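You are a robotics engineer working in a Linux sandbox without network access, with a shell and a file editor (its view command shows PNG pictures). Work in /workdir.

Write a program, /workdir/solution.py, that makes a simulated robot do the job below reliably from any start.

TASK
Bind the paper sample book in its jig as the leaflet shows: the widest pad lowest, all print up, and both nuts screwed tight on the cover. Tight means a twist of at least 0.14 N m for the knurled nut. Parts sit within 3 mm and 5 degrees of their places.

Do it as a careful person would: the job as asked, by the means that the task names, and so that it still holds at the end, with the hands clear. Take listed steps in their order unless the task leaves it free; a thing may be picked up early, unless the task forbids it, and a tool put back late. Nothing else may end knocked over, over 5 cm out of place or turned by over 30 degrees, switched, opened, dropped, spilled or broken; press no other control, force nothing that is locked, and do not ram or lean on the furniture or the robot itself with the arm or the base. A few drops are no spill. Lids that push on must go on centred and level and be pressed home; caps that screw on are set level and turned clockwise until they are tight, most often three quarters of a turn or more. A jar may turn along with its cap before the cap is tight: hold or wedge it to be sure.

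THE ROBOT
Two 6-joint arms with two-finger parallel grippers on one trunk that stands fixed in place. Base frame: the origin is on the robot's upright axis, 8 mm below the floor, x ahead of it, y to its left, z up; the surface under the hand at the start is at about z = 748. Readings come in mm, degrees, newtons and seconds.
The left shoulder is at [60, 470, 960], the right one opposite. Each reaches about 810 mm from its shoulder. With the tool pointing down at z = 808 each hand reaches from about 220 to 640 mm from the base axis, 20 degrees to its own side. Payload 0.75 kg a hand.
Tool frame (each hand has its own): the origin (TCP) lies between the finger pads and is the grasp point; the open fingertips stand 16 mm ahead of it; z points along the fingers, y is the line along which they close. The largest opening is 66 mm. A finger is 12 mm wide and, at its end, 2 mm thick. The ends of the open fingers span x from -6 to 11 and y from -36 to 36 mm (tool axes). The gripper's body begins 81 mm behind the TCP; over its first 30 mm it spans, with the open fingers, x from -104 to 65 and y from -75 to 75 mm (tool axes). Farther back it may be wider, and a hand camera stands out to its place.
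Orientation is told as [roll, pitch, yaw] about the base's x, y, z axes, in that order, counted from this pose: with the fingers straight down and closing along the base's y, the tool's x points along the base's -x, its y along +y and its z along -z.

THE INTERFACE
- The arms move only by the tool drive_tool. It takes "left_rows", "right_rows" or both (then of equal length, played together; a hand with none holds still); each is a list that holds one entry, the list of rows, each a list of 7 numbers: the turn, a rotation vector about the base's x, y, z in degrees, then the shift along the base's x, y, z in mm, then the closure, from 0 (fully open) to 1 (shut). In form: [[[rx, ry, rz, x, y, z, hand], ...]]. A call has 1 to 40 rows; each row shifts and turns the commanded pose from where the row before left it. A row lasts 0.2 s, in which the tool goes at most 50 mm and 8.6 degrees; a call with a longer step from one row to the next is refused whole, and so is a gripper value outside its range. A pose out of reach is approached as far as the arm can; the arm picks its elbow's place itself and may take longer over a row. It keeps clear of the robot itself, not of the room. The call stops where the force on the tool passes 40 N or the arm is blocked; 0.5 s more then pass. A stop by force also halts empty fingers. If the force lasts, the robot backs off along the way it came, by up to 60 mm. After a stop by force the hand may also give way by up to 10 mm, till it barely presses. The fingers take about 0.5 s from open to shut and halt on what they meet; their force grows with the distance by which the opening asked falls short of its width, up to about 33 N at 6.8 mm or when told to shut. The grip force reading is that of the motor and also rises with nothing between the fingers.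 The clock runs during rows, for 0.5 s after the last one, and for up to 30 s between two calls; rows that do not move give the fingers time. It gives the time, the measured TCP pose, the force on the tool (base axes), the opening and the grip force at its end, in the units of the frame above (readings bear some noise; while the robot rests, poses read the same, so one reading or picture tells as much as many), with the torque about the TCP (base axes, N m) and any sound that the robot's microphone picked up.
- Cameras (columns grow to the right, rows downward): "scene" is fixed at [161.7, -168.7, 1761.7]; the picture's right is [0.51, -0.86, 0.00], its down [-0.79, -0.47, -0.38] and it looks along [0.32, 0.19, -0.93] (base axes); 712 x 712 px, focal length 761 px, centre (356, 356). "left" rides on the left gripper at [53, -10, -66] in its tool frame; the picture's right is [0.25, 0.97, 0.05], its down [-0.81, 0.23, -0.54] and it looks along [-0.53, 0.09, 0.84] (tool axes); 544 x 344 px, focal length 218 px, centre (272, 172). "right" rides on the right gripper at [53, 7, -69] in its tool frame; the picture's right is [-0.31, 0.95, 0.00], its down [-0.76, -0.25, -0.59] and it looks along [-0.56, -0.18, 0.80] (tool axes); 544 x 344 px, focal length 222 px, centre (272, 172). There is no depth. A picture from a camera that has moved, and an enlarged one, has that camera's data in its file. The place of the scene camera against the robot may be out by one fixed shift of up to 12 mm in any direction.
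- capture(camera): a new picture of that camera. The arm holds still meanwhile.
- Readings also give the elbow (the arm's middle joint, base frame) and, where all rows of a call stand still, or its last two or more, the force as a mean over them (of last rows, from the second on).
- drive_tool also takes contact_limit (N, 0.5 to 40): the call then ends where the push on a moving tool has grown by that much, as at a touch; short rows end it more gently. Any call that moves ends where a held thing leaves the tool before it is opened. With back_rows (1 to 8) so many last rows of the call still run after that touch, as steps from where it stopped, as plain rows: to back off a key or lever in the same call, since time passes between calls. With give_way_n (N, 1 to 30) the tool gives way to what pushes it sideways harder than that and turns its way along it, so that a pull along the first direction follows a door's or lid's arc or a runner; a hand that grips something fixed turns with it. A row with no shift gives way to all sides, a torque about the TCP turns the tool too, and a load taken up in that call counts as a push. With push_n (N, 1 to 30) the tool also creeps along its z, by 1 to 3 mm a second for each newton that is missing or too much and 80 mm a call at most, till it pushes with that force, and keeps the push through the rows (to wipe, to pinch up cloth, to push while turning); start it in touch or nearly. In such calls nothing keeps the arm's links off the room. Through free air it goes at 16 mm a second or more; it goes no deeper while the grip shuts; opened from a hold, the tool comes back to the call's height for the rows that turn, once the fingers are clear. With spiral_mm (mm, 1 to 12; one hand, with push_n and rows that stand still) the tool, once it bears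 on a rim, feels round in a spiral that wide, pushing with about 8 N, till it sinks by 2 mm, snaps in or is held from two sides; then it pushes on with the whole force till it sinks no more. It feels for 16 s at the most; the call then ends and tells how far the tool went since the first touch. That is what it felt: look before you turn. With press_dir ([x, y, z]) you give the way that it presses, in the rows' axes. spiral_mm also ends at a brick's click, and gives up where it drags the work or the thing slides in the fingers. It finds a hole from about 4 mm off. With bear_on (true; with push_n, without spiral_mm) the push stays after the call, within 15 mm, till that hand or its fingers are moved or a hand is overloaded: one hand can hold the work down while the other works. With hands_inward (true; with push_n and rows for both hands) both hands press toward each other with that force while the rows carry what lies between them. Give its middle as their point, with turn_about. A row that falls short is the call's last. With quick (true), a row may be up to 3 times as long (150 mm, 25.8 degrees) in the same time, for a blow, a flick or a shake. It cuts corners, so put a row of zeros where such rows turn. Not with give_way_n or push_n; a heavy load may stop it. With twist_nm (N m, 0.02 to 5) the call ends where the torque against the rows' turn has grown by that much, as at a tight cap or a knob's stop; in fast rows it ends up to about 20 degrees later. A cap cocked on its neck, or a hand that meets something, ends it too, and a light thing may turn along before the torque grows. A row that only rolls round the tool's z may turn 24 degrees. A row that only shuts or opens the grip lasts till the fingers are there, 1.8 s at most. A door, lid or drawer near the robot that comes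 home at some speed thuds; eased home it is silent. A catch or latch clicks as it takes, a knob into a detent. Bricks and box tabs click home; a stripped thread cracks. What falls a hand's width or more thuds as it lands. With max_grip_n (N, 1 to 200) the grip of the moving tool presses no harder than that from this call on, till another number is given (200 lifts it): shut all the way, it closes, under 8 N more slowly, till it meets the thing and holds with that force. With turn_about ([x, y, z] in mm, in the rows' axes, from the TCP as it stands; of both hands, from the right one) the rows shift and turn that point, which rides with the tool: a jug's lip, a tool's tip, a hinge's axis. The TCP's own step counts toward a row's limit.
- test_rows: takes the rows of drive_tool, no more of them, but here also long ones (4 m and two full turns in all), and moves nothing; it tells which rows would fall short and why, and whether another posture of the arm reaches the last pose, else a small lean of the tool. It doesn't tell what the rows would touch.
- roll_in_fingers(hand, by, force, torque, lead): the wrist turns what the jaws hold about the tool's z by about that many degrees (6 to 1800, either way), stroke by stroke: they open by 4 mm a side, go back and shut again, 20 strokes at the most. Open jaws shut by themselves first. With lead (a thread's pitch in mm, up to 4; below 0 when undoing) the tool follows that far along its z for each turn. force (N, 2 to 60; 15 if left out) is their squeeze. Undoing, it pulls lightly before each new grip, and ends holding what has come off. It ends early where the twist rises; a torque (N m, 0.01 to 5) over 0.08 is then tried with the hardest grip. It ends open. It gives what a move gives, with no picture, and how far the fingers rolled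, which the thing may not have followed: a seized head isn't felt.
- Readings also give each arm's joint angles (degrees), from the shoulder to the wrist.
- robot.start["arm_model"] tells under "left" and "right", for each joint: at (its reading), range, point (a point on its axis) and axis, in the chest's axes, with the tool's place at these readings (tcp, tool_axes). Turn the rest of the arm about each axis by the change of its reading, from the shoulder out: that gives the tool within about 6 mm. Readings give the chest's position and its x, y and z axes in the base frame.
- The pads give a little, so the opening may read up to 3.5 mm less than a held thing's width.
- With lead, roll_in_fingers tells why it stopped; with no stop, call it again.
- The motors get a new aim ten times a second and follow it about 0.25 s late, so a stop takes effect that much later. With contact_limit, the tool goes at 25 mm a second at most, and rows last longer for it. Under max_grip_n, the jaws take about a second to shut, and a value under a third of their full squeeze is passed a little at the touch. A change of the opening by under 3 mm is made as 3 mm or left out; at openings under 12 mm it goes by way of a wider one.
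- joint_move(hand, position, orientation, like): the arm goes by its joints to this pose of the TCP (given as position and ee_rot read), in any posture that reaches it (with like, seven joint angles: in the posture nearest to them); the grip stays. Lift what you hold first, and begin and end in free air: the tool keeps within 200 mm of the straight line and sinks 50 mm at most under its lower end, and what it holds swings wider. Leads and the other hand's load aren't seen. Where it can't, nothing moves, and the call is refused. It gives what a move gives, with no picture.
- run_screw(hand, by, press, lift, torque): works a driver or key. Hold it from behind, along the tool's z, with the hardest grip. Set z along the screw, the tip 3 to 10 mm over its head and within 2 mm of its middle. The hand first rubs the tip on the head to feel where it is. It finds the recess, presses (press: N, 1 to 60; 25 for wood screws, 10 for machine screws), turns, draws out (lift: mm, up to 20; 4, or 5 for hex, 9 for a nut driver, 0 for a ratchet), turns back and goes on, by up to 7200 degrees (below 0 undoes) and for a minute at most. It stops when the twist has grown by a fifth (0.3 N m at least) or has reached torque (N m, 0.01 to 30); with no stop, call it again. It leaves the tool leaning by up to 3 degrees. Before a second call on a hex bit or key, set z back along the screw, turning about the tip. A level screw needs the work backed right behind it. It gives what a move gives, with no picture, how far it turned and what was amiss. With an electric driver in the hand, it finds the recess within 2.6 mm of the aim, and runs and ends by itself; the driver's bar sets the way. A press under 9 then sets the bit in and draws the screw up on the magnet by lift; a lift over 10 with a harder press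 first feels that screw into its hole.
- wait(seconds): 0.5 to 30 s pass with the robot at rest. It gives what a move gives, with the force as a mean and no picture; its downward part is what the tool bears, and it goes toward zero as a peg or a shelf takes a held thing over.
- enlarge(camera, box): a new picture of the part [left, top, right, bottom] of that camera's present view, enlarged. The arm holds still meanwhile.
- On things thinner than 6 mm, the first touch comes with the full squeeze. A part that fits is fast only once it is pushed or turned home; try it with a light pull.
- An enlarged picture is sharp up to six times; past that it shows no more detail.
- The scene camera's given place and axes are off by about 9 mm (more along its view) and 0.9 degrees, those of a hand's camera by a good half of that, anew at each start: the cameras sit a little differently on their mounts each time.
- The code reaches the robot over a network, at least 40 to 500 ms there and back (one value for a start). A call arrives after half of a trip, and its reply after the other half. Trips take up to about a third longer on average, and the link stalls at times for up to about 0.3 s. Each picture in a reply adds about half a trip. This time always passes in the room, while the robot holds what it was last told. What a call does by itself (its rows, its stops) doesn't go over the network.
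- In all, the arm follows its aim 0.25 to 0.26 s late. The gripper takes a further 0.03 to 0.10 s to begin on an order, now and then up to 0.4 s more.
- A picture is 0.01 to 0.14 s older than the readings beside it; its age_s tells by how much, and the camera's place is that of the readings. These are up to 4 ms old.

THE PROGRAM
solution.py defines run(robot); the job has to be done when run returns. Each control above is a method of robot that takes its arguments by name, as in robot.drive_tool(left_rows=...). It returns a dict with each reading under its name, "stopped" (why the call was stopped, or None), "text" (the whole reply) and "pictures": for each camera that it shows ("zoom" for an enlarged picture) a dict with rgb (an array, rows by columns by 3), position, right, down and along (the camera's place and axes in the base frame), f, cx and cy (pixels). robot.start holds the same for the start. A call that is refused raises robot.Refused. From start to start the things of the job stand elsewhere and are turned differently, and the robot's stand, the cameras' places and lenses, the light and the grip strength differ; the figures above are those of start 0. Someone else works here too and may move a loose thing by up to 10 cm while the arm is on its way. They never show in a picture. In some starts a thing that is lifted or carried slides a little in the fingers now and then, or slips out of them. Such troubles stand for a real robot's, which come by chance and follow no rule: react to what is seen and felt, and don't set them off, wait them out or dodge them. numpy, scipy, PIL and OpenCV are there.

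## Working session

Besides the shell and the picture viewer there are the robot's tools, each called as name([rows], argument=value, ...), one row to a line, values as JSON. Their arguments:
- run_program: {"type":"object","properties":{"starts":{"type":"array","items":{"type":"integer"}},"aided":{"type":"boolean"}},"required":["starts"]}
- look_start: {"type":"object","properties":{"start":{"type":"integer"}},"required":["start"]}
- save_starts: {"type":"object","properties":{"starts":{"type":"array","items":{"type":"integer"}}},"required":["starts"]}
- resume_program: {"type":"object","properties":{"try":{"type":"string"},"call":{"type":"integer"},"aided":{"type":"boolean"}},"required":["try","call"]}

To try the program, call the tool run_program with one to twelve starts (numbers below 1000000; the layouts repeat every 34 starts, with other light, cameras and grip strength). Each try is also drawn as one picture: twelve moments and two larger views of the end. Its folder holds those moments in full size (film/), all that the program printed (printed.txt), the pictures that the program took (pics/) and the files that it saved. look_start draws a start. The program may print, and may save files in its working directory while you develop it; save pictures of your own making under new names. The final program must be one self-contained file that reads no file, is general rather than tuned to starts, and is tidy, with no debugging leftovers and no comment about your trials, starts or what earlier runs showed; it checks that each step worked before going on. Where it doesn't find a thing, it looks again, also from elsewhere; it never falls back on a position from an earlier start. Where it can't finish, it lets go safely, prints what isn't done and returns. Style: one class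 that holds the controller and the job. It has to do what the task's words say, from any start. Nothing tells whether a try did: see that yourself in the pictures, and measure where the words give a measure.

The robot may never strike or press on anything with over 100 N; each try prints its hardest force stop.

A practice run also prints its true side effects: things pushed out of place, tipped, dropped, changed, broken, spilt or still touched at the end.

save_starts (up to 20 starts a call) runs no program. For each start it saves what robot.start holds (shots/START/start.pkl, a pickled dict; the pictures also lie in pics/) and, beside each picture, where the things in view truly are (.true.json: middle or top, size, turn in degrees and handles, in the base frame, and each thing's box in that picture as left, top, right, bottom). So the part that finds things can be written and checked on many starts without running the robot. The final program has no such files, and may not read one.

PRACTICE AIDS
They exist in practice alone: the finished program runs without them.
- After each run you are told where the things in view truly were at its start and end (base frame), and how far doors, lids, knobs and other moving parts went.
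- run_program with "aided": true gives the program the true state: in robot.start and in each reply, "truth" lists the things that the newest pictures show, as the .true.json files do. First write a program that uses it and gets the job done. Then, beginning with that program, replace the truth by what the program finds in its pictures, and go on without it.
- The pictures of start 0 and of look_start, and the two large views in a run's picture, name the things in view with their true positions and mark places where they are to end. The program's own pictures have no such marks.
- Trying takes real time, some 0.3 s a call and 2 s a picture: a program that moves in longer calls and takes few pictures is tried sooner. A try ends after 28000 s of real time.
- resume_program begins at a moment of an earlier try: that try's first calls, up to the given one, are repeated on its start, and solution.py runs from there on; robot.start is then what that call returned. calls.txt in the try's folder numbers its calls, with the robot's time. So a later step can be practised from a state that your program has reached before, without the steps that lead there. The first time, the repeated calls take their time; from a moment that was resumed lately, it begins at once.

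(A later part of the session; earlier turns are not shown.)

```bash
cd /workdir; cat src/c_see.py src/d_fit.py src/e_cal.py
```

```text
    # ---- Pictures ----

    @staticmethod
    def picture_pose(picture):
        axes = np.transpose([picture["right"], picture["down"], picture["along"]])
        return pose(picture["position"], Rotation.from_matrix(axes).as_rotvec(degrees=True))

    def new_view(self, arm, picture):
        view = Record(arm=arm, rgb=np.asarray(picture["rgb"], np.float32), focal=picture["f"],
                      centre=np.array([picture["cx"], picture["cy"]]) - 0.5,
                      joints=self.inverse(arm, self.picture_pose(picture) @ inv(arm.mount)))
        view.free = np.zeros(view.rgb.shape[:2], np.uint8)
        view.free[3:-3, 3:-3] = 1
        return view

    def camera(self, view):
        """The true pose of the camera that took this view."""
        return self.tool(view.arm, view.joints) @ view.arm.mount @ view.arm.mount_error

    def look(self, arm, points=None, margin=12):
        """Takes a picture, enlarged on the points if any are given, and masks the fingers in it."""
        mount = arm.mount @ arm.mount_error
        if points is None:
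            picture = self.robot.capture(camera=arm.name)["pictures"][arm.name]
        else:
            spots = self.pixels(arm.wide, apply(inv(self.tool(arm) @ mount), points))
            size = np.array(arm.wide.free.shape[::-1])
            low = np.clip(spots.min(0) - margin, 0, size - 50)
            high = np.clip(spots.max(0) + margin, low + 50, size)
            box = [int(value) for value in (*low, *high)]
            picture = self.robot.enlarge(camera=arm.name, box=box)["pictures"]["zoom"]
        view = self.new_view(arm, picture)
        arm.joints = view.joints
        for side in (-1, 1):
            self.blank(view, view.free, apply(inv(mount), (FINGER + Y * arm.opening / 2) * [1, side, 1]))
        return view

    def blank(self, view, mask, corners):
        """Clears the mask where the convex body with these corners (camera's frame) shows."""
        steps = np.linspace(0, 1, 12)[:, None, None, None]
        points = (corners[None] * steps + corners[:, None] * (1 - steps)).reshape(-1, 3)
        spots = self.pixels(view, points[points[:, 2] > 4])
        if len(spots) > 2:
            cv2.fillConvexPoly(mask, cv2.convexHull(np.clip(spots, -2e4, 2e4).astype(np.int32)), 0)

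    def viewpoints(self, arm, points, distance):
        """Costs and poses of the tool from which its camera sees the points past the open fingers."""
        target = points.mean(0)
        aims = [turned(Y, angle) @ pose(-arm.mount[:3, 3] * [1, share, 1])
                for angle in (18, 26, 34) for share in (0.3, -0.8)]
        lenses = inv(aims @ arm.mount @ arm.mount_error)
        found = []
        for lean, heading, yaw in product((0, 15, 30), range(0, 360, 45), range(0, 360, 30)):
            if heading and not lean:
                continue
            sight = pose(target, apply(turned(Z, heading), Y * lean)) @ pose(Z * distance, Z * yaw) @ turned(Y, 180)
            spots = self.pixels(arm.wide, np.array([apply(lens, points) for lens in lenses @ inv(sight)]))
            hidden = 1 - np.minimum(self.sample(arm.window, spots) / 15, 1).mean(1)
            tool = sight @ aims[hidden.argmin()]
            cost = self.strain(arm, tool) + 6 * hidden.min()
            if cost < 1.3 and min(self.clearance(apply(tool, BODY))) > 35:
                found.append((cost + (lean / 30) ** 2, tool))
        if not found:
            raise RuntimeError("there is no place to look from")
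        return found

    def visit(self, arm, points, distance, unlike=(), like=None):
        """Brings the camera over the points, by a short way and from another side than these views."""
        target = points.mean(0)
        like = arm.joints if like is None else like
        sides = [unit(self.camera(view)[:3, 3] - target) for view in unlike]

        def cost(choice):
            side = unit((choice[1] @ arm.mount)[:3, 3] - target)
            return (choice[0] + norm(self.solve(arm, choice[1]) - like) / 100
                    + sum(8 * max(0, 0.45 - norm(side - other)) for other in sides))

        self.travel(arm, min(self.viewpoints(arm, points, distance), key=cost)[1])

    # ---- The map of the table ----

    @staticmethod
    def tint(rgb):
        return np.log(rgb + 6) @ np.array([[1, 0.5, 1 / 3], [-1, 0.5, 1 / 3], [0, -1, 1 / 3]], np.float32)

    def likeness(self, tints, kind):
        middle, spread = TINTS[kind]
        unlike = (tints - middle - self.cast * (kind != "table")) / spread
        return (1 / (1 + (np.square(unlike).sum(-1) / 2.5) ** 3)).astype(np.float32)

    def chart(self, view, slant=1.25):
        """Lays a picture flat on the map, leaving out what the leaflet and the book hide."""
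        camera = self.camera(view)
        free = view.free.copy()
        if self.leaflet:
            half, height = self.leaflet.width / 2 + 4, self.leaflet.height
            profile = ((-2, 0), (height * np.tan(np.radians(LEAFLET_LEAN)) - 10, height), (0.75 * height, 0))
            corners = [(x, y, z) for x in (-half, half) for y, z in profile]
            self.blank(view, free, apply(inv(camera) @ self.leaflet.pose, corners))
        if self.board is not None:
            top = self.stack if self.stack < 46 else POST_TOP + 12
            corners = grid((-82, 82), (-30, 30), (0, top)) * self.scale
            self.blank(view, free, apply(inv(camera) @ self.board, corners))
        ground = np.dstack([self.cells, np.full(MAP_SHAPE, self.table + 9)])
        spots = self.pixels(view, apply(inv(camera), ground))
        rays = ground - camera[:3, 3]
        seen = ((self.sample(free, spots, cv2.INTER_NEAREST) > 0) & (rays @ camera[:3, 2] > 20)
                & (norm(rays[..., :2], axis=2) < -slant * rays[..., 2]))
        tints = self.tint(self.sample(cv2.GaussianBlur(view.rgb, (0, 0), 0.6), spots))
        bare = tints[seen & (np.abs(self.cells - (450, 0)) < (170, 450)).all(2)]
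        table = view.arm.table_tint
        if table is None:
            table = view.arm.table_tint = np.median(bare[bare[:, 1] <= np.percentile(bare[:, 1], 60)], 0)
        bare = bare[(np.abs(bare - table) < (0.07, 0.07, 0.6)).all(1)]
        if len(bare) > 500:
            table = np.median(bare, 0)
        self.map[seen] = tints[seen] - table
        return seen

    def spot(self, kind, near=None, reach=0.0, count=1):
        """The scores and poses of the places on the map that look most like a thing."""
        likeness = self.likeness(self.map, kind)
        half = np.array(SIZES.get(kind, PLATE)[:2]) * self.scale / 2
        span = int((norm(half) + 10) / MAP_CELL)
        around = MAP_CELL * np.moveaxis(np.mgrid[-span:span + 1, -span:span + 1], 0, -1)
        yaws = {"wood": range(-108, -71, 3), "brass": (0,)}.get(kind, range(0, 180, 5))
        scores = []
        for yaw in yaws:
            local = np.abs(around @ turned(Z, yaw)[:2, :2])
            outside = norm(local, axis=2) - half[0] if kind == "brass" else (local - half).max(2)
            inside, rim = outside < -1, (outside > 3) & (outside < 10)
            if kind == "wood":
                inside, rim = inside & (outside > -20), rim | (local < (65, 20)).all(2)
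            scores.append(cv2.filter2D(likeness, -1, inside / inside.sum() - rim / rim.sum()))
        score, best = np.max(scores, 0), np.argmax(scores, 0)
        score[np.abs(self.cells[..., 1]) > 540] = -1
        if near is not None:
            score[norm(self.cells - near[:2], axis=2) > reach] = -1
        found = []
        for _ in range(count):
            cell = np.unravel_index(score.argmax(), MAP_SHAPE)
            found.append((score[cell], pose((*self.cells[cell], self.table), Z * yaws[best[cell]])))
            score[norm(self.cells - self.cells[cell], axis=2) < half[0] + 8] = -1
        return found

    def survey(self, offset=0.0):
        """Maps the table with both hands' cameras; the first time, also finds the leaflet."""
        views = []
        for arm in sorted(self.arms, key=lambda arm: arm.parked):
            for x, y, closure in ((430, 130, 1), (270, 130, 1), (270, 330, 1), (500, 370, 1), (570, 380, 0)):
                arm.closure = closure
                self.travel(arm, pose((x - offset, -arm.side * (y + offset), self.table + 280), Y * 180))
                views.append(self.look(arm))
        views.sort(key=lambda view: self.camera(view)[0, 3])
        if self.leaflet is None:
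            self.find_leaflet(views)
        self.map[:] = UNSEEN
        for slant, view in product((1.4, 0.8), views):
            self.chart(view, slant)

    def find_leaflet(self, views):
        """The leaflet stands where a long, straight, white border begins behind the jig."""
        behind = (np.abs(self.cells - self.jig[:2, 3] - (190, 0)) < (100, 370)).all(2)
        white, tints = np.zeros(MAP_SHAPE, bool), []
        for view in views:
            paper = self.chart(view) & behind & (self.likeness(self.map, "white") > 0.4)
            white |= ndimage.binary_opening(paper, np.ones((2, 4)))
            tints.append(self.map[paper])
        columns = np.flatnonzero(white.any(0))
        border = self.cells[white.argmax(0)[columns], columns]
        best = np.zeros(len(border), bool)
        for yaw in np.radians(np.arange(-15, 15, 0.5)):
            depth = border @ (np.cos(yaw), np.sin(yaw))
            level = np.abs(np.subtract.outer(depth, depth)) < 4
            best = max([best, *level], key=np.count_nonzero)
        runs = np.split(border[best], np.flatnonzero(np.diff(border[best, 1]) > 170) + 1)
        border = max(runs, key=len)
        if len(border) * MAP_CELL < 200:
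            raise RuntimeError("the leaflet was not found")
        line = np.polyfit(border[:, 1], border[:, 0], 1)
        ends = np.array([(np.polyval(line, y), y, self.table) for y in border[[2, -3], 1]])
        width = max(norm(ends[1] - ends[0]) + 4, 395)
        self.leaflet = Record(pose=pose(ends.mean(0), Z * (-90 - np.degrees(np.arctan(line[0])))),
                              width=width, height=0.65 * width)
        self.cast = (np.median(np.vstack(tints), 0) - TINTS["white"][0]) * (1, 1, 0)

    # ---- Fitting edges ----

    @staticmethod
    def pixels(view, points):
        """Where points of the camera's frame lie in its picture."""
        return points[..., :2] / np.maximum(points[..., 2:], 1) * view.focal + view.centre

    @staticmethod
    def sample(image, pixels, method=cv2.INTER_LINEAR):
        pixels = np.clip(pixels, -9999, 9999).astype(np.float32)
        values = cv2.remap(image, pixels.reshape(len(pixels), -1, 2), None, method)
        return values.reshape(pixels.shape[:-1] + image.shape[2:])

    def match_edges(self, view, place, samples, reach, colour=None):
        """Seeks each sample's edge within reach; gives its point, pixel, normal and success."""
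        seen = apply(place, samples)
        spots = self.pixels(view, seen)
        free = self.sample(view.free, spots, cv2.INTER_NEAREST).all(1)
        if free.sum() < 4:
            return np.zeros((0, 8))
        on, ahead, inside, foot = spots[free].transpose(1, 0, 2)
        along = unit(ahead - on)
        normal = along[:, ::-1] * [1, -1]
        normal *= np.sign(((on - inside) * normal).sum(1))[:, None]
        side = np.maximum(((foot - on) * normal).sum(1), 0)[:, None]
        span = max(reach * view.focal / np.median(seen[free, 0, 2]), 2.0)
        step = max(span / 24, 0.5)
        count = int(span / step)
        offsets = np.arange(-count - 4, count + 5) * step

        def profile(start):
            line = start[:, None] + normal[:, None] * offsets[:, None]
            return sum(self.sample(view.rgb, line + k * along[:, None], cv2.INTER_CUBIC)
                       for k in (-1, 0, 1)) / 3

        def rise(values):
            return (values[:, 5:-3] + values[:, 6:-2] - values[:, 2:-6] - values[:, 3:-5]) / 2

        if colour is None:
            colour = np.median(self.sample(view.rgb, inside), 0)
        unlike = norm(profile(on) - colour, axis=2)
        lower = (side > 0) * norm(rise(profile(on + side * normal)), axis=2)
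        score = (np.sqrt(np.maximum(rise(unlike), 0)) + 0.8 * np.sqrt(lower)) ** 2
        score /= 1 + (unlike[:, :-8] / (15 + 0.2 * norm(colour))) ** 4
        offsets = offsets[4:-4]
        best = 1 + np.argmax((score * np.exp(-0.35 * (offsets / span) ** 2))[:, 1:-1], 1)
        before, peak, after = (score[np.arange(len(on)), best + k] for k in (-1, 0, 1))
        between = np.clip((after - before) / np.maximum(4 * peak - 2 * before - 2 * after, 1e-6), -1, 1)
        found = on + normal * (offsets[best] + step * between)[:, None]
        good = (peak > np.where(side[:, 0] > 0, 14, 7)) & (self.sample(view.free, found + 2 * normal, cv2.INTER_NEAREST) > 0)
        return np.c_[samples[free, 0], found, normal, good]

    def fit(self, model, guess, doubt, views, reaches, start=None, colour=None):
        """Fits a model's edges to (view, camera pose) pairs; doubt is the guess's uncertainty."""
        place = guess if start is None else start
        prior = np.diag(1 / np.square(doubt, dtype=float))
        for reach in reaches:
            matches = []
            for view, camera in views:
                local = inv(camera) @ place
                matches.append(np.vstack([self.match_edges(view, local, samples, reach, colour)
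                                          for samples in model(inv(local)[:3, 3])]))
            for _ in range(4):
                information, gradient, hits = np.zeros((6, 6)), np.zeros(6), []
                for (view, camera), match in zip(views, matches):
                    local = inv(camera) @ place
                    points, found, normal, good = np.split(match, [3, 5, 7], 1)
                    seen = apply(local, points)
                    density = view.focal / np.maximum(seen[:, 2], 1)
                    miss = ((found - self.pixels(view, seen)) * normal).sum(1)
                    slope = np.c_[normal, -(normal * seen[:, :2]).sum(1) / seen[:, 2]]
                    slope = density[:, None] * slope @ local[:3, :3]
                    slope = np.c_[slope, np.radians(np.cross(points, slope))]
                    noise = np.maximum(0.4, 0.15 * reach * density)
                    weight = good[:, 0] / (noise ** 2 + miss ** 2)
                    information += slope.T @ (weight[:, None] * slope)
                    gradient += slope.T @ (weight * miss)
                    hits.append(good[:, 0] * (np.abs(miss) < 2.5 * noise))
                gradient -= prior @ to_vector(inv(guess) @ place)
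                place = place @ from_vector(np.linalg.solve(information + prior, gradient))
        hits = np.concatenate(hits)
        return Record(pose=place, information=information, hits=hits.sum(),
                      share=hits.sum() / max(len(hits), 1))

    # ---- Edge models ----

    @staticmethod
    def finger_edges():
        edges = np.vstack([edge((-2.1, 33.2, 14.2), (-17.2, 37.3, -28.8), 4 * X, 20),
                           edge((0.1, 33, 16.1), (6.7, 33, 16.1), -6 * Z, 10),
                           edge((8.65, 36.15, 14.2), (13.3, 45.15, -7.8), -3 * X, 12)])
        return np.vstack([edges, edges * [1, -1, 1]])

    @staticmethod
    def slab_edges(eye, size, top, rounding):
        """The upper edges of a box as seen from the eye, with the sides that show."""
        edges = []
        for (out, along), sign in product(((X, Y), (Y, X)), (-1, 1)):
            half, length, out = out @ size / 2, along @ size / 2 - 3, out * sign
            side_shows = eye @ out > half
            core = out * (half - rounding) + Z * (top - size[2] + rounding if side_shows else top - rounding)
            grazed = unit(np.cross(along, eye - core))
            limb = core + rounding * grazed * np.sign(grazed @ (out - Z if side_shows else out + Z))
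            upper = out * (half - 0.3 * rounding) + Z * (top - 0.3 * rounding) if side_shows else limb
            edges.append(edge(upper - along * length, upper + along * length, -4 * out,
                              int(length / 2.5) + 6, limb - upper))
        return np.vstack(edges)

    @staticmethod
    def circle_edges(middle, radius, inward, count, side=0 * Z, eye=0 * Z):
        angles = np.linspace(0, 2 * np.pi, count, endpoint=False)[:, None]
        out = np.cos(angles) * X + np.sin(angles) * Y
        points = middle + radius * out
        side_shows = ((eye - points) * out).sum(1, keepdims=True) > 0
        return np.stack([points, points + 0.1 * np.cross(Z, out), points - inward * out,
                         points + side * side_shows], 1)

    def holes(self, kind):
        """The middles of a part's holes in its lower face."""
        if kind == "brass":
            return np.zeros((1, 3))
        return grid((-POST_X, POST_X), (SIZES[kind][1] / 2 - HOLE_INSET,), (0,)) * self.scale

    def outline(self, kind):
        """Points that span a thing."""
        return grid(np.linspace(-0.5, 0.5, 9), (-0.5, 0, 0.5), (0, 1)) * SIZES.get(kind, PLATE) * self.scale

    def model(self, kind, holes=True):
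        """The function that gives a thing's edges as seen from a place in its frame."""
        size = np.array(SIZES.get(kind, PLATE)) * self.scale

        def edges(eye):
            if kind == "wood":
                return [self.slab_edges(eye, size, 0, 1.0)]
            if kind == "brass":
                found = [self.circle_edges(Z * size[2], size[0] / 2, 3, 40, -Z * NUT_HEAD * self.scale, eye)]
            else:
                found = [self.slab_edges(eye, size, size[2], 0.4)]
            if holes:
                found += [self.circle_edges(hole + Z * size[2], HOLE_RADIUS * self.scale, -2.5, 20)
                          for hole in self.holes(kind)]
            return [np.vstack(found)]

        return edges

    # ---- Calibration ----

    def find_fingers(self, arm, views):
        """Measures how the camera truly sits on the hand from where the open fingers show."""
        edges = apply(inv(arm.mount), self.finger_edges())
        unmasked = [(Record(**{**vars(view), "free": arm.wide.free}), np.eye(4)) for view in views]
        found = self.fit(lambda eye: [edges], np.eye(4), (4, 4, 7, 0.2, 0.2, 0.2), unmasked,
                         (12, 8, 4, 3, 2, 1, 0.6), colour=np.percentile(arm.wide.rgb, 12, (0, 1)))
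        if found.share < 0.5:
            raise RuntimeError(f"the {arm.name} camera does not show the fingers")
        arm.mount_error = arm.finger_fit = inv(found.pose)

    def sight_jig(self, view, guess, reaches, share):
        """Measures the jig's plate in a view and, if that much of it fits, calibrates with it."""
        camera = self.camera(view)
        doubt = np.array([1.5, 1.5, 1.5, 0.25, 0.25, 0.3]) * reaches[0]
        found = self.fit(self.model("wood"), guess, doubt, [(view, camera)], reaches)
        if found.share < share or found.hits < 85:
            return False
        spread = 4 * inv(found.information + 1e-4 * np.eye(6)) + np.diag(np.square([0.15] * 3 + [0.05] * 3))
        self.sightings.append(Record(arm=view.arm, joints=view.joints, jig=inv(camera) @ found.pose,
                                     scale=self.scale, weight=np.linalg.cholesky(inv(spread)).T))
        self.jig = found.pose if self.jig is None else self.jig
        self.adjust()
        return True

    def seek_jig(self, arm):
        """Looks for the jig from where the hand is, without trusting the arm's calibration."""
        view = self.look(arm)
        arm.window = cv2.distanceTransform(view.free, cv2.DIST_L2, 3)
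        self.map[:] = UNSEEN
        self.chart(view)
        near, reach = ((470, 0), 260) if self.jig is None else (self.jig[:2, 3], 60)
        guess = self.spot("wood", near, reach)[0][1] @ pose(Z * PLATE[2])
        view = self.look(arm, apply(guess, self.outline("wood")))
        return self.sight_jig(view, guess, (12, 9, 6, 4, 2, 1), 0.72)

    def calibrate(self, arm):
        """Finds the fingers and the jig, then looks at the jig in postures that differ widely."""
        places = [pose((x, -arm.side * y, self.table + 270), Y * 180)
                  for x, y in ((330, 300), (370, 70), (320, 150), (430, 140), (300, 10))]
        views = [arm.wide]
        for place in places[:2]:
            self.travel(arm, place, 160.0)
            views.append(self.look(arm))
        self.find_fingers(arm, views)
        if not any(self.travel(arm, place, 160.0) and self.seek_jig(arm) for place in places[1:]):
            raise RuntimeError("the jig was not found")
        plate = apply(self.jig, self.outline("wood"))
        postures = np.array([self.solve(arm, tool) for distance in (225, 280)
                             for _, tool in self.viewpoints(arm, plate, distance)])
        used, missing = [arm.joints], 7
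        while missing:
            if len(used) > 16:
                raise RuntimeError("the jig could not be measured")
            for _ in range(missing):
                apart = norm((postures[:, None] - used) * [2, 1, 0.7, 1.3, 1.3, 0.6], axis=2).min(1)
                used.append(postures[apart.argmax()])
            tour = used[-missing:]
            while tour:
                nearest = norm(tour - arm.joints, axis=1).argmin()
                self.cross(arm, tour.pop(nearest), 120.0)
                missing -= self.seek_jig(arm)

    def adjust(self):
        """Finds the jig's pose, the things' scale and the arms' errors that explain all sightings."""
        def misfit(values):
            self.jig, self.scale = pose(values[:3], Z * values[3]), values[4] / 100
            errors = [np.full(6, (self.scale - 0.96) / 0.08)]
            for arm, own in zip(self.arms, values[5:].reshape(2, 3, 6)):
                arm.offsets, arm.base = own[0], from_vector(own[1])
                arm.mount_error = arm.finger_fit @ from_vector(own[2])
                errors += list(own / CALIBRATION_DOUBT)
            for sighting in self.sightings:
                seen = sighting.jig.copy()
                seen[:3, 3] *= self.scale / sighting.scale
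                errors.append(sighting.weight @ to_vector(inv(self.jig) @ self.camera(sighting) @ seen))
            return np.array(errors)

        values = np.r_[self.jig[:3, 3], to_vector(self.jig)[5], 100 * self.scale]
        for arm in self.arms:
            values = np.r_[values, arm.offsets, to_vector(arm.base), to_vector(inv(arm.finger_fit) @ arm.mount_error)]
        for tolerance in (1000, 20, 8, 4, 3):
            error = misfit(values)
            weight = 1 / np.hypot(1, norm(error, axis=1, keepdims=True) / tolerance)
            weight[:-len(self.sightings)] = 1
            slope = [(weight * (misfit(values + step) - error)).ravel() / 0.01 for step in 0.01 * np.eye(len(values))]
            values = values - np.linalg.lstsq(np.transpose(slope), (weight * error).ravel(), rcond=None)[0]
        misfit(values)
        self.table = self.jig[2, 3] - PLATE[2] * self.scale
```

```bash
cd /workdir; cat src/f_pick.py src/g_bind.py src/h_job.py; cat exp/m2.py; cat src/dev.txt; cat ed.py
```

```text
    # ---- Finding and picking up ----

    def find(self, kind, near=None):
        """Measures the pose of a loose thing; of two nuts, the one nearer to a place."""
        for offset in (0.0, 40.0, None):
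            places = [(score, place) for score, place in self.spot(kind, count=3) if score > 0.12]
            if near is not None:
                places.sort(key=lambda found: norm(found[1][:3, 3] - near) / 2000 - min(found[0], 0.6))
            for _, place in places:
                found = self.inspect(kind, place)
                if found is not None:
                    return found
            if offset is not None:
                self.survey(offset)
        raise RuntimeError(f"the {NAMES[kind]} was not found")

    def inspect(self, kind, place):
        """Looks at a place from two sides; gives the thing's pose if it is there or close by."""
        arm = min(self.arms, key=lambda arm: norm(place[:3, 3] - arm.shoulder) + 60 * arm.parked)
        arm.closure = 0.0
        for _ in range(3):
            self.visit(arm, apply(place, self.outline(kind)), 250)
            self.chart(self.look(arm))
            (score, place), before = self.spot(kind, place[:3, 3], 15)[0], place
            if score < 0.5:
                score, place = self.spot(kind, before[:3, 3], 130)[0]
            if score < 0.2:
                return None
            if norm(place[:3, 3] - before[:3, 3]) > 30:
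                continue
            points = apply(place @ pose(6 * Z), self.outline(kind))
            views = [self.look(arm, points, 16)]
            self.visit(arm, points, 190, unlike=views)
            views.append(self.look(arm, points, 24))
            found = self.measure(kind, place, [(view, self.camera(view)) for view in views])
            if found.share > 0.6:
                return found.pose
        return None

    def measure(self, kind, place, views):
        """Fits a thing that lies near a place, maybe raised or tilted, and either way round."""
        if kind == "brass":
            return self.fit(self.model(kind), place, (8, 8, 8, 1, 1, 0.01), views, (8, 5, 3, 1.5, 1))
        starts = [place @ pose(Z * rise, Y * tilt) for rise, tilt in ((0, 0), (12, 0), (12, 10), (12, -10))]
        rough = max((self.fit(self.model(kind, holes=False), place @ pose(6 * Z), (10, 10, 10, 8, 8, 5), views,
                              (10, 7, 4, 2, 1), start) for start in starts), key=lambda found: found.hits)
        return max((self.fit(self.model(kind), rough.pose @ turned(Z, yaw), (2,) * 6, views, (1.5, 1))
                    for yaw in (0, 180)), key=lambda found: found.hits)

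    def grasps(self, kind):
        """Costs and poses of the tool in a thing's frame; a lean sends the wrist toward the tool's -x."""
        choices = product((0,), range(0, 36, 5), (0,)) if kind == "brass" else product(
            (0, 180), range(-5, 36, 5), range(-36, 37, 9))
        height = {"brass": 7.0, "dark": 0.0}.get(kind, 2.0)
        return [(((lean - 12) / 40) ** 2 + (along / 45) ** 2,
                 turned(Z, yaw) @ pose((along, 0, height + abs(lean) / 15), X * 180) @ turned(Y, lean) @ pose(-FINGERTIP))
                for yaw, lean, along in choices]

    def effort(self, arm, kind, grasp, place, on_book=False):
        """The least cost of holding a thing at a place, and the pose of the thing for it."""
        best = (np.inf, place)
        beside = grid((-8, 0, 8), np.outer((-1, 1), SIZES[kind][1] * self.scale / 2 + np.array([4, 8, 12])).ravel(), (16,))
        for yaw in range(0, 360, 15 if kind == "brass" else 360):
            thing = place @ turned(Z, yaw)
            tool = thing @ grasp
            cost = self.strain(arm, tool)
            if cost < best[0]:
                cost = max(cost, self.strain(arm, thing @ pose(50 * Z) @ grasp))
                gap = min(self.clearance(apply(tool, BODY)))
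                cost += np.exp(1 - gap / 6) if gap > 3 else np.inf
            if cost < best[0] and not on_book:
                cells = (apply(tool, beside + X * FINGERTIP[0])[:, :2] - MAP_ORIGIN) / MAP_CELL
                tints = self.sample(self.map, cells[:, ::-1], cv2.INTER_NEAREST)
                cost += 4 * (1 - np.maximum(self.likeness(tints, "table"), self.likeness(tints, kind)).mean())
            best = min(best, (cost, thing), key=lambda choice: choice[0])
        return best

    def options(self, kind, place, on_book=False):
        return [Record(arm=arm, grasp=grasp, cost=own / 2 + cost, place=thing)
                for arm, (own, grasp) in product(self.arms, self.grasps(kind))
                for cost, thing in [self.effort(arm, kind, grasp, place, on_book)]]

    def free_places(self, kind):
        """Poses on the bare table in which a thing can be laid down and taken anew."""
        bare = ndimage.binary_closing(self.likeness(self.map, "table") > 0.3)
        room = cv2.distanceTransform(bare.astype(np.uint8), cv2.DIST_L2, 3) * MAP_CELL
        places, outline = [], self.outline(kind)
        for x, y, yaw in product(range(240, 620, 20), range(-400, 401, 25), range(0, 360, 360 if kind == "brass" else 30)):
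            place = pose((x, y, self.table), Z * yaw) @ pose(turn=to_vector(self.jig)[3:])
            cells = (apply(place, outline)[:, :2] - MAP_ORIGIN) / MAP_CELL
            if self.sample(room, cells[:, ::-1]).min() > 14:
                places.append(place)
        return [places[index] for index in np.random.default_rng(len(places)).permutation(len(places))[:250]]

    def plan(self, kind, place, seat):
        """A grasp that takes a thing to its seat, or else one and the place where it changes grip."""
        starts, ends = self.options(kind, place), self.options(kind, seat, True)
        start, end = min(zip(starts, ends), key=lambda pair: pair[0].cost + pair[1].cost)
        best = Record(cost=start.cost + end.cost, take=start, goal=end.place, direct=True)
        starts, ends = ([option for arm in self.arms for option in sorted(
            (option for option in options if option.arm is arm and option.cost < np.inf),
            key=lambda option: option.cost)[:12]] for options in (starts, ends))
        if starts and ends and best.cost > REGRASP_COST:
            for stop in self.free_places(kind):
                first = min(((option.cost + cost, option, goal) for option in starts
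                             for cost, goal in [self.effort(option.arm, kind, option.grasp, stop)]), key=lambda c: c[0])
                cost = REGRASP_COST + first[0]
                if cost < best.cost:
                    cost += min(option.cost + self.effort(option.arm, kind, option.grasp, stop)[0] for option in ends)
                if cost < best.cost:
                    best = Record(cost=cost, take=first[1], goal=first[2], direct=False)
        if best.cost == np.inf:
            raise RuntimeError(f"the {NAMES[kind]} cannot be reached")
        return best

    def pick(self, kind, take):
        """Takes a thing up; tells whether it is in the hand."""
        arm, place, grasp = take.arm, take.place, take.grasp
        width = SIZES[kind][1] * self.scale
        tips = FINGERTIP + grid((0,), (-width / 2, width / 2), (0,))
        arm.closure = 0.0
        self.travel(arm, place @ pose(50 * Z) @ grasp, 60.0)
        for height, opening, reaches in ((50, FULL_OPENING, (7, 4, 2, 1)), (18, width + 12, (3, 1.5, 0.7))):
            arm.closure = max(0.0, 1 - opening / FULL_OPENING)
            self.line(arm, place @ pose(height * Z) @ grasp, learn=0.7, rest=1)
            view = self.look(arm, apply(place, self.outline(kind)), 24)
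            found = self.fit(self.model(kind), place, np.multiply(self.freedom(kind), (4, 4, 1, 1, 1, 2)),
                             [(view, self.camera(view))], reaches)
            if found.share < 0.5:
                return False
            place = found.pose
        self.settle(arm, place @ pose(18 * Z) @ grasp, tips, 1.2, 4)
        self.line(arm, place @ grasp, 50.0, rest=1)
        for extra in (1, 3, 5):
            if apply(inv(place) @ self.tool(arm), FINGERTIP)[2] > apply(grasp, FINGERTIP)[2] + SIZES[kind][2] / 3 - 1.5:
                self.line(arm, place @ pose(-extra * Z) @ grasp, 50.0)
        self.spread(arm, 0, max_grip_n=GRIP)
        arm.held = Record(kind=kind, pose=inv(self.tool(arm)) @ place)
        arm.held.pose[1, 3] = 0
        if abs(arm.opening - width + 1) < 5:
            self.line(arm, pose(40 * Z) @ self.tool(arm), rest=1)
            if self.check_held(arm):
                return True
            self.line(arm, place @ pose(3 * Z) @ grasp)
        self.let_go(arm)
        return False

    @staticmethod
    def freedom(kind):
        """A nut's turn about its own axis does not show."""
        return (1, 1, 1, 1, 1, 0.001 if kind == "brass" else 1)

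    def check_held(self, arm):
        """Measures how the thing sits in the fingers; tells whether it is still there."""
        held = arm.held
        if arm.opening < SIZES[held.kind][1] * self.scale - 7:
            return False
        view = self.look(arm, apply(self.tool(arm) @ held.pose, self.outline(held.kind)), 24)
        for reaches in ((2, 1, 0.5), (10, 6, 3, 1.5, 1, 0.5)):
            found = self.fit(self.model(held.kind), held.pose, np.multiply(self.freedom(held.kind), (5, 1, 3, 3, 5, 1)),
                             [(view, arm.mount @ arm.mount_error)], reaches)
            if found.share > 0.7:
                break
        if found.share > 0.45:
            held.pose = found.pose
        return found.share > 0.45

    def let_go(self, arm):
        self.spread(arm, SIZES[arm.held.kind][1] * self.scale + 12)
        arm.held = None
        self.line(arm, pose(45 * Z) @ self.tool(arm))

    def lay_down(self, arm, place):
        goal = place @ inv(arm.held.pose)
        self.travel(arm, pose(30 * Z) @ goal, CARRY_HEIGHT)
        self.line(arm, pose(12 * Z) @ goal, learn=0.7)
        self.line(arm, pose(-1 * Z) @ goal, 50.0)
        self.let_go(arm)

    def fetch(self, kind, seat):
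        """Gets a thing into a hand that can bring it to its seat; gives that arm and the seat's pose for it."""
        place = None
        for _ in range(8):
            place = self.find(kind, seat[:3, 3]) if place is None else place
            plan = self.plan(kind, place, seat)
            if self.pick(kind, plan.take):
                self.wipe(kind, place)
                if plan.direct:
                    return plan.take.arm, plan.goal
                self.lay_down(plan.take.arm, plan.goal)
                place = plan.goal
            place = self.inspect(kind, place)
        raise RuntimeError(f"the {NAMES[kind]} could not be picked up")

    def wipe(self, kind, place):
        """Takes a thing off the map."""
        local = np.abs((self.cells - place[:2, 3]) @ place[:2, :2])
        self.map[(local < np.array(SIZES[kind][:2]) / 2 + 8).all(2) & (self.likeness(self.map, kind) > 0.1)] = 0

    # ---- Binding ----

    def post_edges(self, eye):
        """The outlines of what shows of the posts above the stack, in the board's frame."""
        groups = []
        for x in (-POST_X, POST_X):
            foot, top = (np.array([x, POST_Y, z]) * self.scale for z in (self.stack + 2, POST_TOP - 1.5))
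            out = unit(np.cross(Z, eye - foot)) * POST_RADIUS * self.scale
            groups.append(np.vstack([edge(foot + sign * out, top + sign * out, -sign * 0.6 * out, 14) for sign in (-1, 1)]))
        return groups

    def seat(self, kind):
        """Where a part belongs on the stack."""
        return self.board @ pose(np.array([0, POST_Y, self.stack]) * self.scale - self.holes(kind).mean(0))

    def view_book(self, arm):
        """Looks at the book from two sides, and measures where its posts stand within the jig's play."""
        arm.closure, views = 0.0, []
        for _ in range(2):
            self.visit(arm, apply(self.jig @ pose(15 * Z), self.outline("wood")), 215, unlike=views)
            self.sight_jig(self.look(arm, apply(self.jig, self.outline("wood"))), self.jig, (3, 1.5, 1), 0.6)
            views.append(self.look(arm, apply(self.jig, grid((-82, 82), (-28, 28), (self.stack, POST_TOP)) * self.scale), 5))
        views = [(view, self.camera(view)) for view in views]
        found = self.fit(self.post_edges, self.jig, (0.5, 0.5, 0.01, 0.01, 0.01, 0.4), views, (2, 1.2, 0.8))
        self.board = found.pose if found.share > 0.3 else self.jig
        return views

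    def engage(self, arm, seat):
        """Lowers the held thing until the posts are in its holes; tells whether it is still held."""
        kind = arm.held.kind
        tips = (POST_TOP - self.stack) * self.scale
        self.travel(arm, seat @ pose(Z * (tips + 18)) @ inv(arm.held.pose), CARRY_HEIGHT)
        for attempt in range(24):
            if not self.check_held(arm):
                return False
            grasp, holes = inv(arm.held.pose), apply(arm.held.pose, self.holes(kind))
            aim = seat @ pose(apply(turned(Z, 137.5 * attempt), X * 0.45 * np.sqrt(max(attempt - 1, 0))))
            self.line(arm, aim @ pose(Z * (tips + 10)) @ grasp, learn=0.7)
            self.line(arm, aim @ pose(Z * (tips + 3.5)) @ grasp, 40.0, learn=0.4, rest=1)
            self.settle(arm, aim @ pose(Z * (tips + 3.5)) @ grasp, holes, 0.45, 2.2)
            self.line(arm, aim @ pose(Z * (tips - 6)) @ grasp, 25.0, rest=1)
            if not self.check_held(arm):
                return False
            if apply(inv(seat) @ self.tool(arm) @ arm.held.pose, self.holes(kind))[:, 2].max() < tips - 2.5:
                return True
            self.line(arm, pose(16 * Z) @ self.tool(arm))
        raise RuntimeError(f"the {NAMES[kind]} does not go over the posts")

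    def add(self, kind):
        """Puts a pad or the cover over the posts and down on the stack."""
        for _ in range(4):
            arm, seat = self.fetch(kind, self.seat(kind))
            if self.engage(arm, seat):
                self.line(arm, seat @ inv(arm.held.pose), 40.0)
            self.let_go(arm)
            self.stack += SIZES[kind][2]
            found = self.fit(self.model(kind), seat, (2, 2, 3, 2, 2, 2), self.view_book(arm), (4, 2, 1))
            if found.share > 0.5 and np.abs(to_vector(inv(seat) @ found.pose)).max() < 2.5:
                return
            self.stack -= SIZES[kind][2]
            raise RuntimeError("not seated")

    # ---- The job ----

    def prepare(self):
        for arm in self.arms:
            self.calibrate(arm)
        self.board = self.jig
        self.survey()


def run(robot):
    BookBinder(robot).prepare()
def main(b):
    b.prepare(); b.view_book(min(b.arms,key=lambda a:a.parked)); report(b); dump(b)
    for k in ('blue','green','yellow','pink','dark'):
        b.add(k); P(b,'ADDED',k); dump(b)
    report(b)


# ======== practice only ========
import pickle, time, traceback
from PIL import Image
np.set_printoptions(precision=2,suppress=True,linewidth=220)
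REC=[]; LOG=[None]
def strip(r): return {**r,'pictures':{c:{k:v for k,v in p.items() if k!='rgb'} for c,p in r['pictures'].items()}}
def log(*a): print(*a,file=LOG[0],flush=True)
class Spy:
    def __init__(s,robot):
        s.r=robot; s.start=robot.start; s.Refused=robot.Refused; s.n=0; s.truth={}; s.last=robot.start; s.note(robot.start)
    def note(s,r):
        for t in r.get('truth') or []:
            s.truth[(t['name'],t['size'][1]) if t['name']!='knurled nut' else (t['name'],round(t['centre'][0]/30),round(t['centre'][1]/30))]=t
    def __getattr__(s,n):
        def f(**k):
            r=getattr(s.r,n)(**k); s.n+=1; s.note(r); REC.append((n,k,strip(r)))
            if 'left_position' in r:
                s.last=r
                x=[l for l in r['text'].split('\n') if l and not l.startswith(('left_','right_','chest','clock','left joints','right joints'))]
                if x or r['stopped']: log('   !!',s.n,n,r['stopped'],x)
            return r
        return f
def P(b,*a): log('[%d %.0fs]'%(b.robot.n,b.robot.last['clock']),*a)
_fit=BookBinder.fit; NF=[0]
def overlay(b,model,place,views,name,reach,colour=None):
    ims=[]
    for v,c in views:
        im=cv2.resize((v.rgb*np.where(v.free>0,1,.7)[...,None]+np.where(v.free>0,0,40)[...,None]*np.array([1,0,0])).astype(np.uint8),None,fx=2,fy=2,interpolation=cv2.INTER_CUBIC); L=inv(c)@place
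        for S in model(inv(L)[:3,3]):
            m=b.match_edges(v,L,S,reach,colour)
            for Q,col in((b.pixels(v,apply(L,S[:,3])),(255,0,255)),(b.pixels(v,apply(L,S[:,0])),(255,0,0)),(m[m[:,7]>0,3:5],(0,255,0))):
                for p in Q:
                    if np.abs(p).max()<3000: cv2.circle(im,(int((p[0]*2+.5)*16),int((p[1]*2+.5)*16)),22,col,-1,cv2.LINE_AA,4)
        ims.append(im)
    Image.fromarray(np.hstack(ims)).save(name,quality=88)
def fit(b,model,guess,doubt,views,reaches,start=None,colour=None):
    r=_fit(b,model,guess,doubt,views,reaches,start,colour); NF[0]+=1
    who=traceback.extract_stack(limit=2)[0].name
    if who not in QUIET or r.share<.8:
        overlay(b,model,r.pose,views,'f%04d_%d_%s.jpg'%(b.robot.n,NF[0],who),reaches[-1],colour)
        P(b,'  fit',NF[0],who,'share %.2f hits %d'%(r.share,r.hits),'moved',to_vector(inv(guess)@r.pose))
    return r
QUIET={'sight_jig','find_fingers'}
BookBinder.fit=fit
def savemap(b,name):
    M=inv(np.array([[1,.5,1/3],[-1,.5,1/3],[0,-1,1/3]])); im=np.exp((np.where(b.map>8,-9,b.map)+[-.13,-.22,4.75])@M)-6; im[b.map[...,0]>8]=(255,0,255)
    im=np.ascontiguousarray(np.clip(im,0,255).astype(np.uint8)); im=cv2.resize(im,None,fx=2,fy=2)
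    px=lambda Q:(((Q[:,:2]-MAP_ORIGIN)/MAP_CELL*2+.5)[:,::-1]).astype(np.int32)
    if b.leaflet: cv2.polylines(im,[px(apply(b.leaflet.pose,[[-b.leaflet.width/2,0,0],[b.leaflet.width/2,0,0]]))],False,(255,255,255),2)
    for k in SIZES:
        f=b.spot(k,count=4 if k=='brass' else 2); log('   ',k,[(round(float(s),2),T[:2,3].round().tolist()) for s,T in f])
        for s,T in f[:2 if k=='brass' else 1]: cv2.polylines(im,[px(apply(T,np.array([[-1,-1,0],[1,-1,0],[1,1,0],[-1,1,0]])*SIZES[k]*b.scale/2))],True,(255,0,0),1)
    Image.fromarray(im[::-1,::-1]).save(name)
_survey=BookBinder.survey
def survey(b,*a,**k):
    _survey(b,*a,**k); P(b,'survey; leaflet',to_vector(b.leaflet.pose),b.leaflet.width); savemap(b,'map%04d.png'%b.robot.n)
BookBinder.survey=survey
def report(b):
    P(b,'jig',to_vector(b.jig),'len %.2f table %.1f'%(b.scale*160,b.table))
    for a in b.arms:
        E=[]
        for s in b.sightings:
            if s.arm is a:
                T=s.jig.copy(); T[:3,3]*=b.scale/s.scale; E.append(to_vector(inv(b.jig)@b.camera(s)@T))
        log('   ',a.name,len(E),'off',a.offsets,'base',to_vector(a.base),'mount',to_vector(inv(a.finger_fit)@a.mount_error),'rms',np.sqrt(np.mean(np.square(E),0)) if E else '')
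def dump(b):
    pickle.dump({k:v for k,v in b.__dict__.items() if k!='robot'},open('state%04d.pkl'%b.robot.n,'wb'))
def restore(b,f):
    b.__dict__.update(pickle.load(open(f,'rb')))
def run(robot):
    LOG[0]=open('log.txt','w'); REC.append(('start',{},robot.start))
    t=time.process_time(); b=BookBinder(Spy(robot))
    try: main(b)
    except Exception as e: traceback.print_exc(file=LOG[0]); print('EXC',repr(e))
    pickle.dump(REC,open('rec.pkl','wb'))
    P(b,'end cpu %.0f'%(time.process_time()-t))
def trace(name,before=None,after=None):
    f=getattr(BookBinder,name)
    def g(b,*a,**k):
        if before: before(b,*a,**k)
        r=f(b,*a,**k)
        if after: after(b,r,*a,**k)
        return r
    setattr(BookBinder,name,g)
SEAT=[None]
def gdesc(G): return 'lean %.0f e %.0f flip %d'%(np.degrees(np.arcsin(G[2,0])),apply(G,FINGERTIP)[0],G[0,0]<0)
trace('plan',after=lambda b,r,kind,place,seat:P(b,'PLAN',kind,to_vector(place),r.take.arm.name,gdesc(r.take.grasp),'cost %.2f'%r.cost,'direct' if r.direct else to_vector(r.goal)))
trace('pick',after=lambda b,r,kind,take:P(b,'PICK',kind,r,take.arm.opening,to_vector(take.grasp@take.arm.held.pose) if r else ''))
trace('engage',before=lambda b,arm,seat:SEAT.__setitem__(0,seat),after=lambda b,r,arm,seat:P(b,'ENGAGED',r))
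trace('let_go',before=lambda b,arm:SEAT.__setitem__(0,None))
trace('view_book',after=lambda b,r,arm:P(b,'BOARD',to_vector(inv(b.jig)@b.board)))
def _drv(b,r,arm,*a,**k):
    if SEAT[0] is not None and arm.held:
        H=apply(inv(SEAT[0])@b.tool(arm)@arm.held.pose,b.holes(arm.held.kind))-b.holes(arm.held.kind)-Z*(POST_TOP-b.stack)*b.scale
        P(b,'     holes',H.ravel(),'lag',arm.joints-arm.command,traceback.extract_stack(limit=4)[0].name)
trace('drive',after=_drv)
import glob
def rep(old,new,n=1):
    hit=[f for f in glob.glob('/workdir/src/*') if old in open(f).read()]
    assert len(hit)==1 and (n is None or open(hit[0]).read().count(old)==n),(old,hit)
    s=open(hit[0]).read(); open(hit[0],'w').write(s.replace(old,new))
def fn(name,new):
    "replace a whole method (with decorators) by new text"
    import re
    for f in glob.glob('/workdir/src/*.py'):
        s=open(f).read(); m=re.search(r'(    @\w+\n)?    def '+name+r'\(.*?\n(?=\n*(    @|    def |    # ----|def |\Z))',s,re.S) if False else None
        L=s.split('\n'); i=[k for k,l in enumerate(L) if l.startswith('    def '+name+'(')]
        if not i: continue
        a=i[0]; b=a+1
        if L[a-1].startswith('    @'): a-=1
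        while b<len(L) and (L[b]=='' or L[b].startswith('     ')): b+=1
        tail=L[b:] or ['']
        open(f,'w').write('\n'.join(L[:a]+(new.strip('\n').split('\n')+[''] if new.strip() else [])+([''] if tail[0].startswith('def') else [])+tail)); return
    raise KeyError(name)
```

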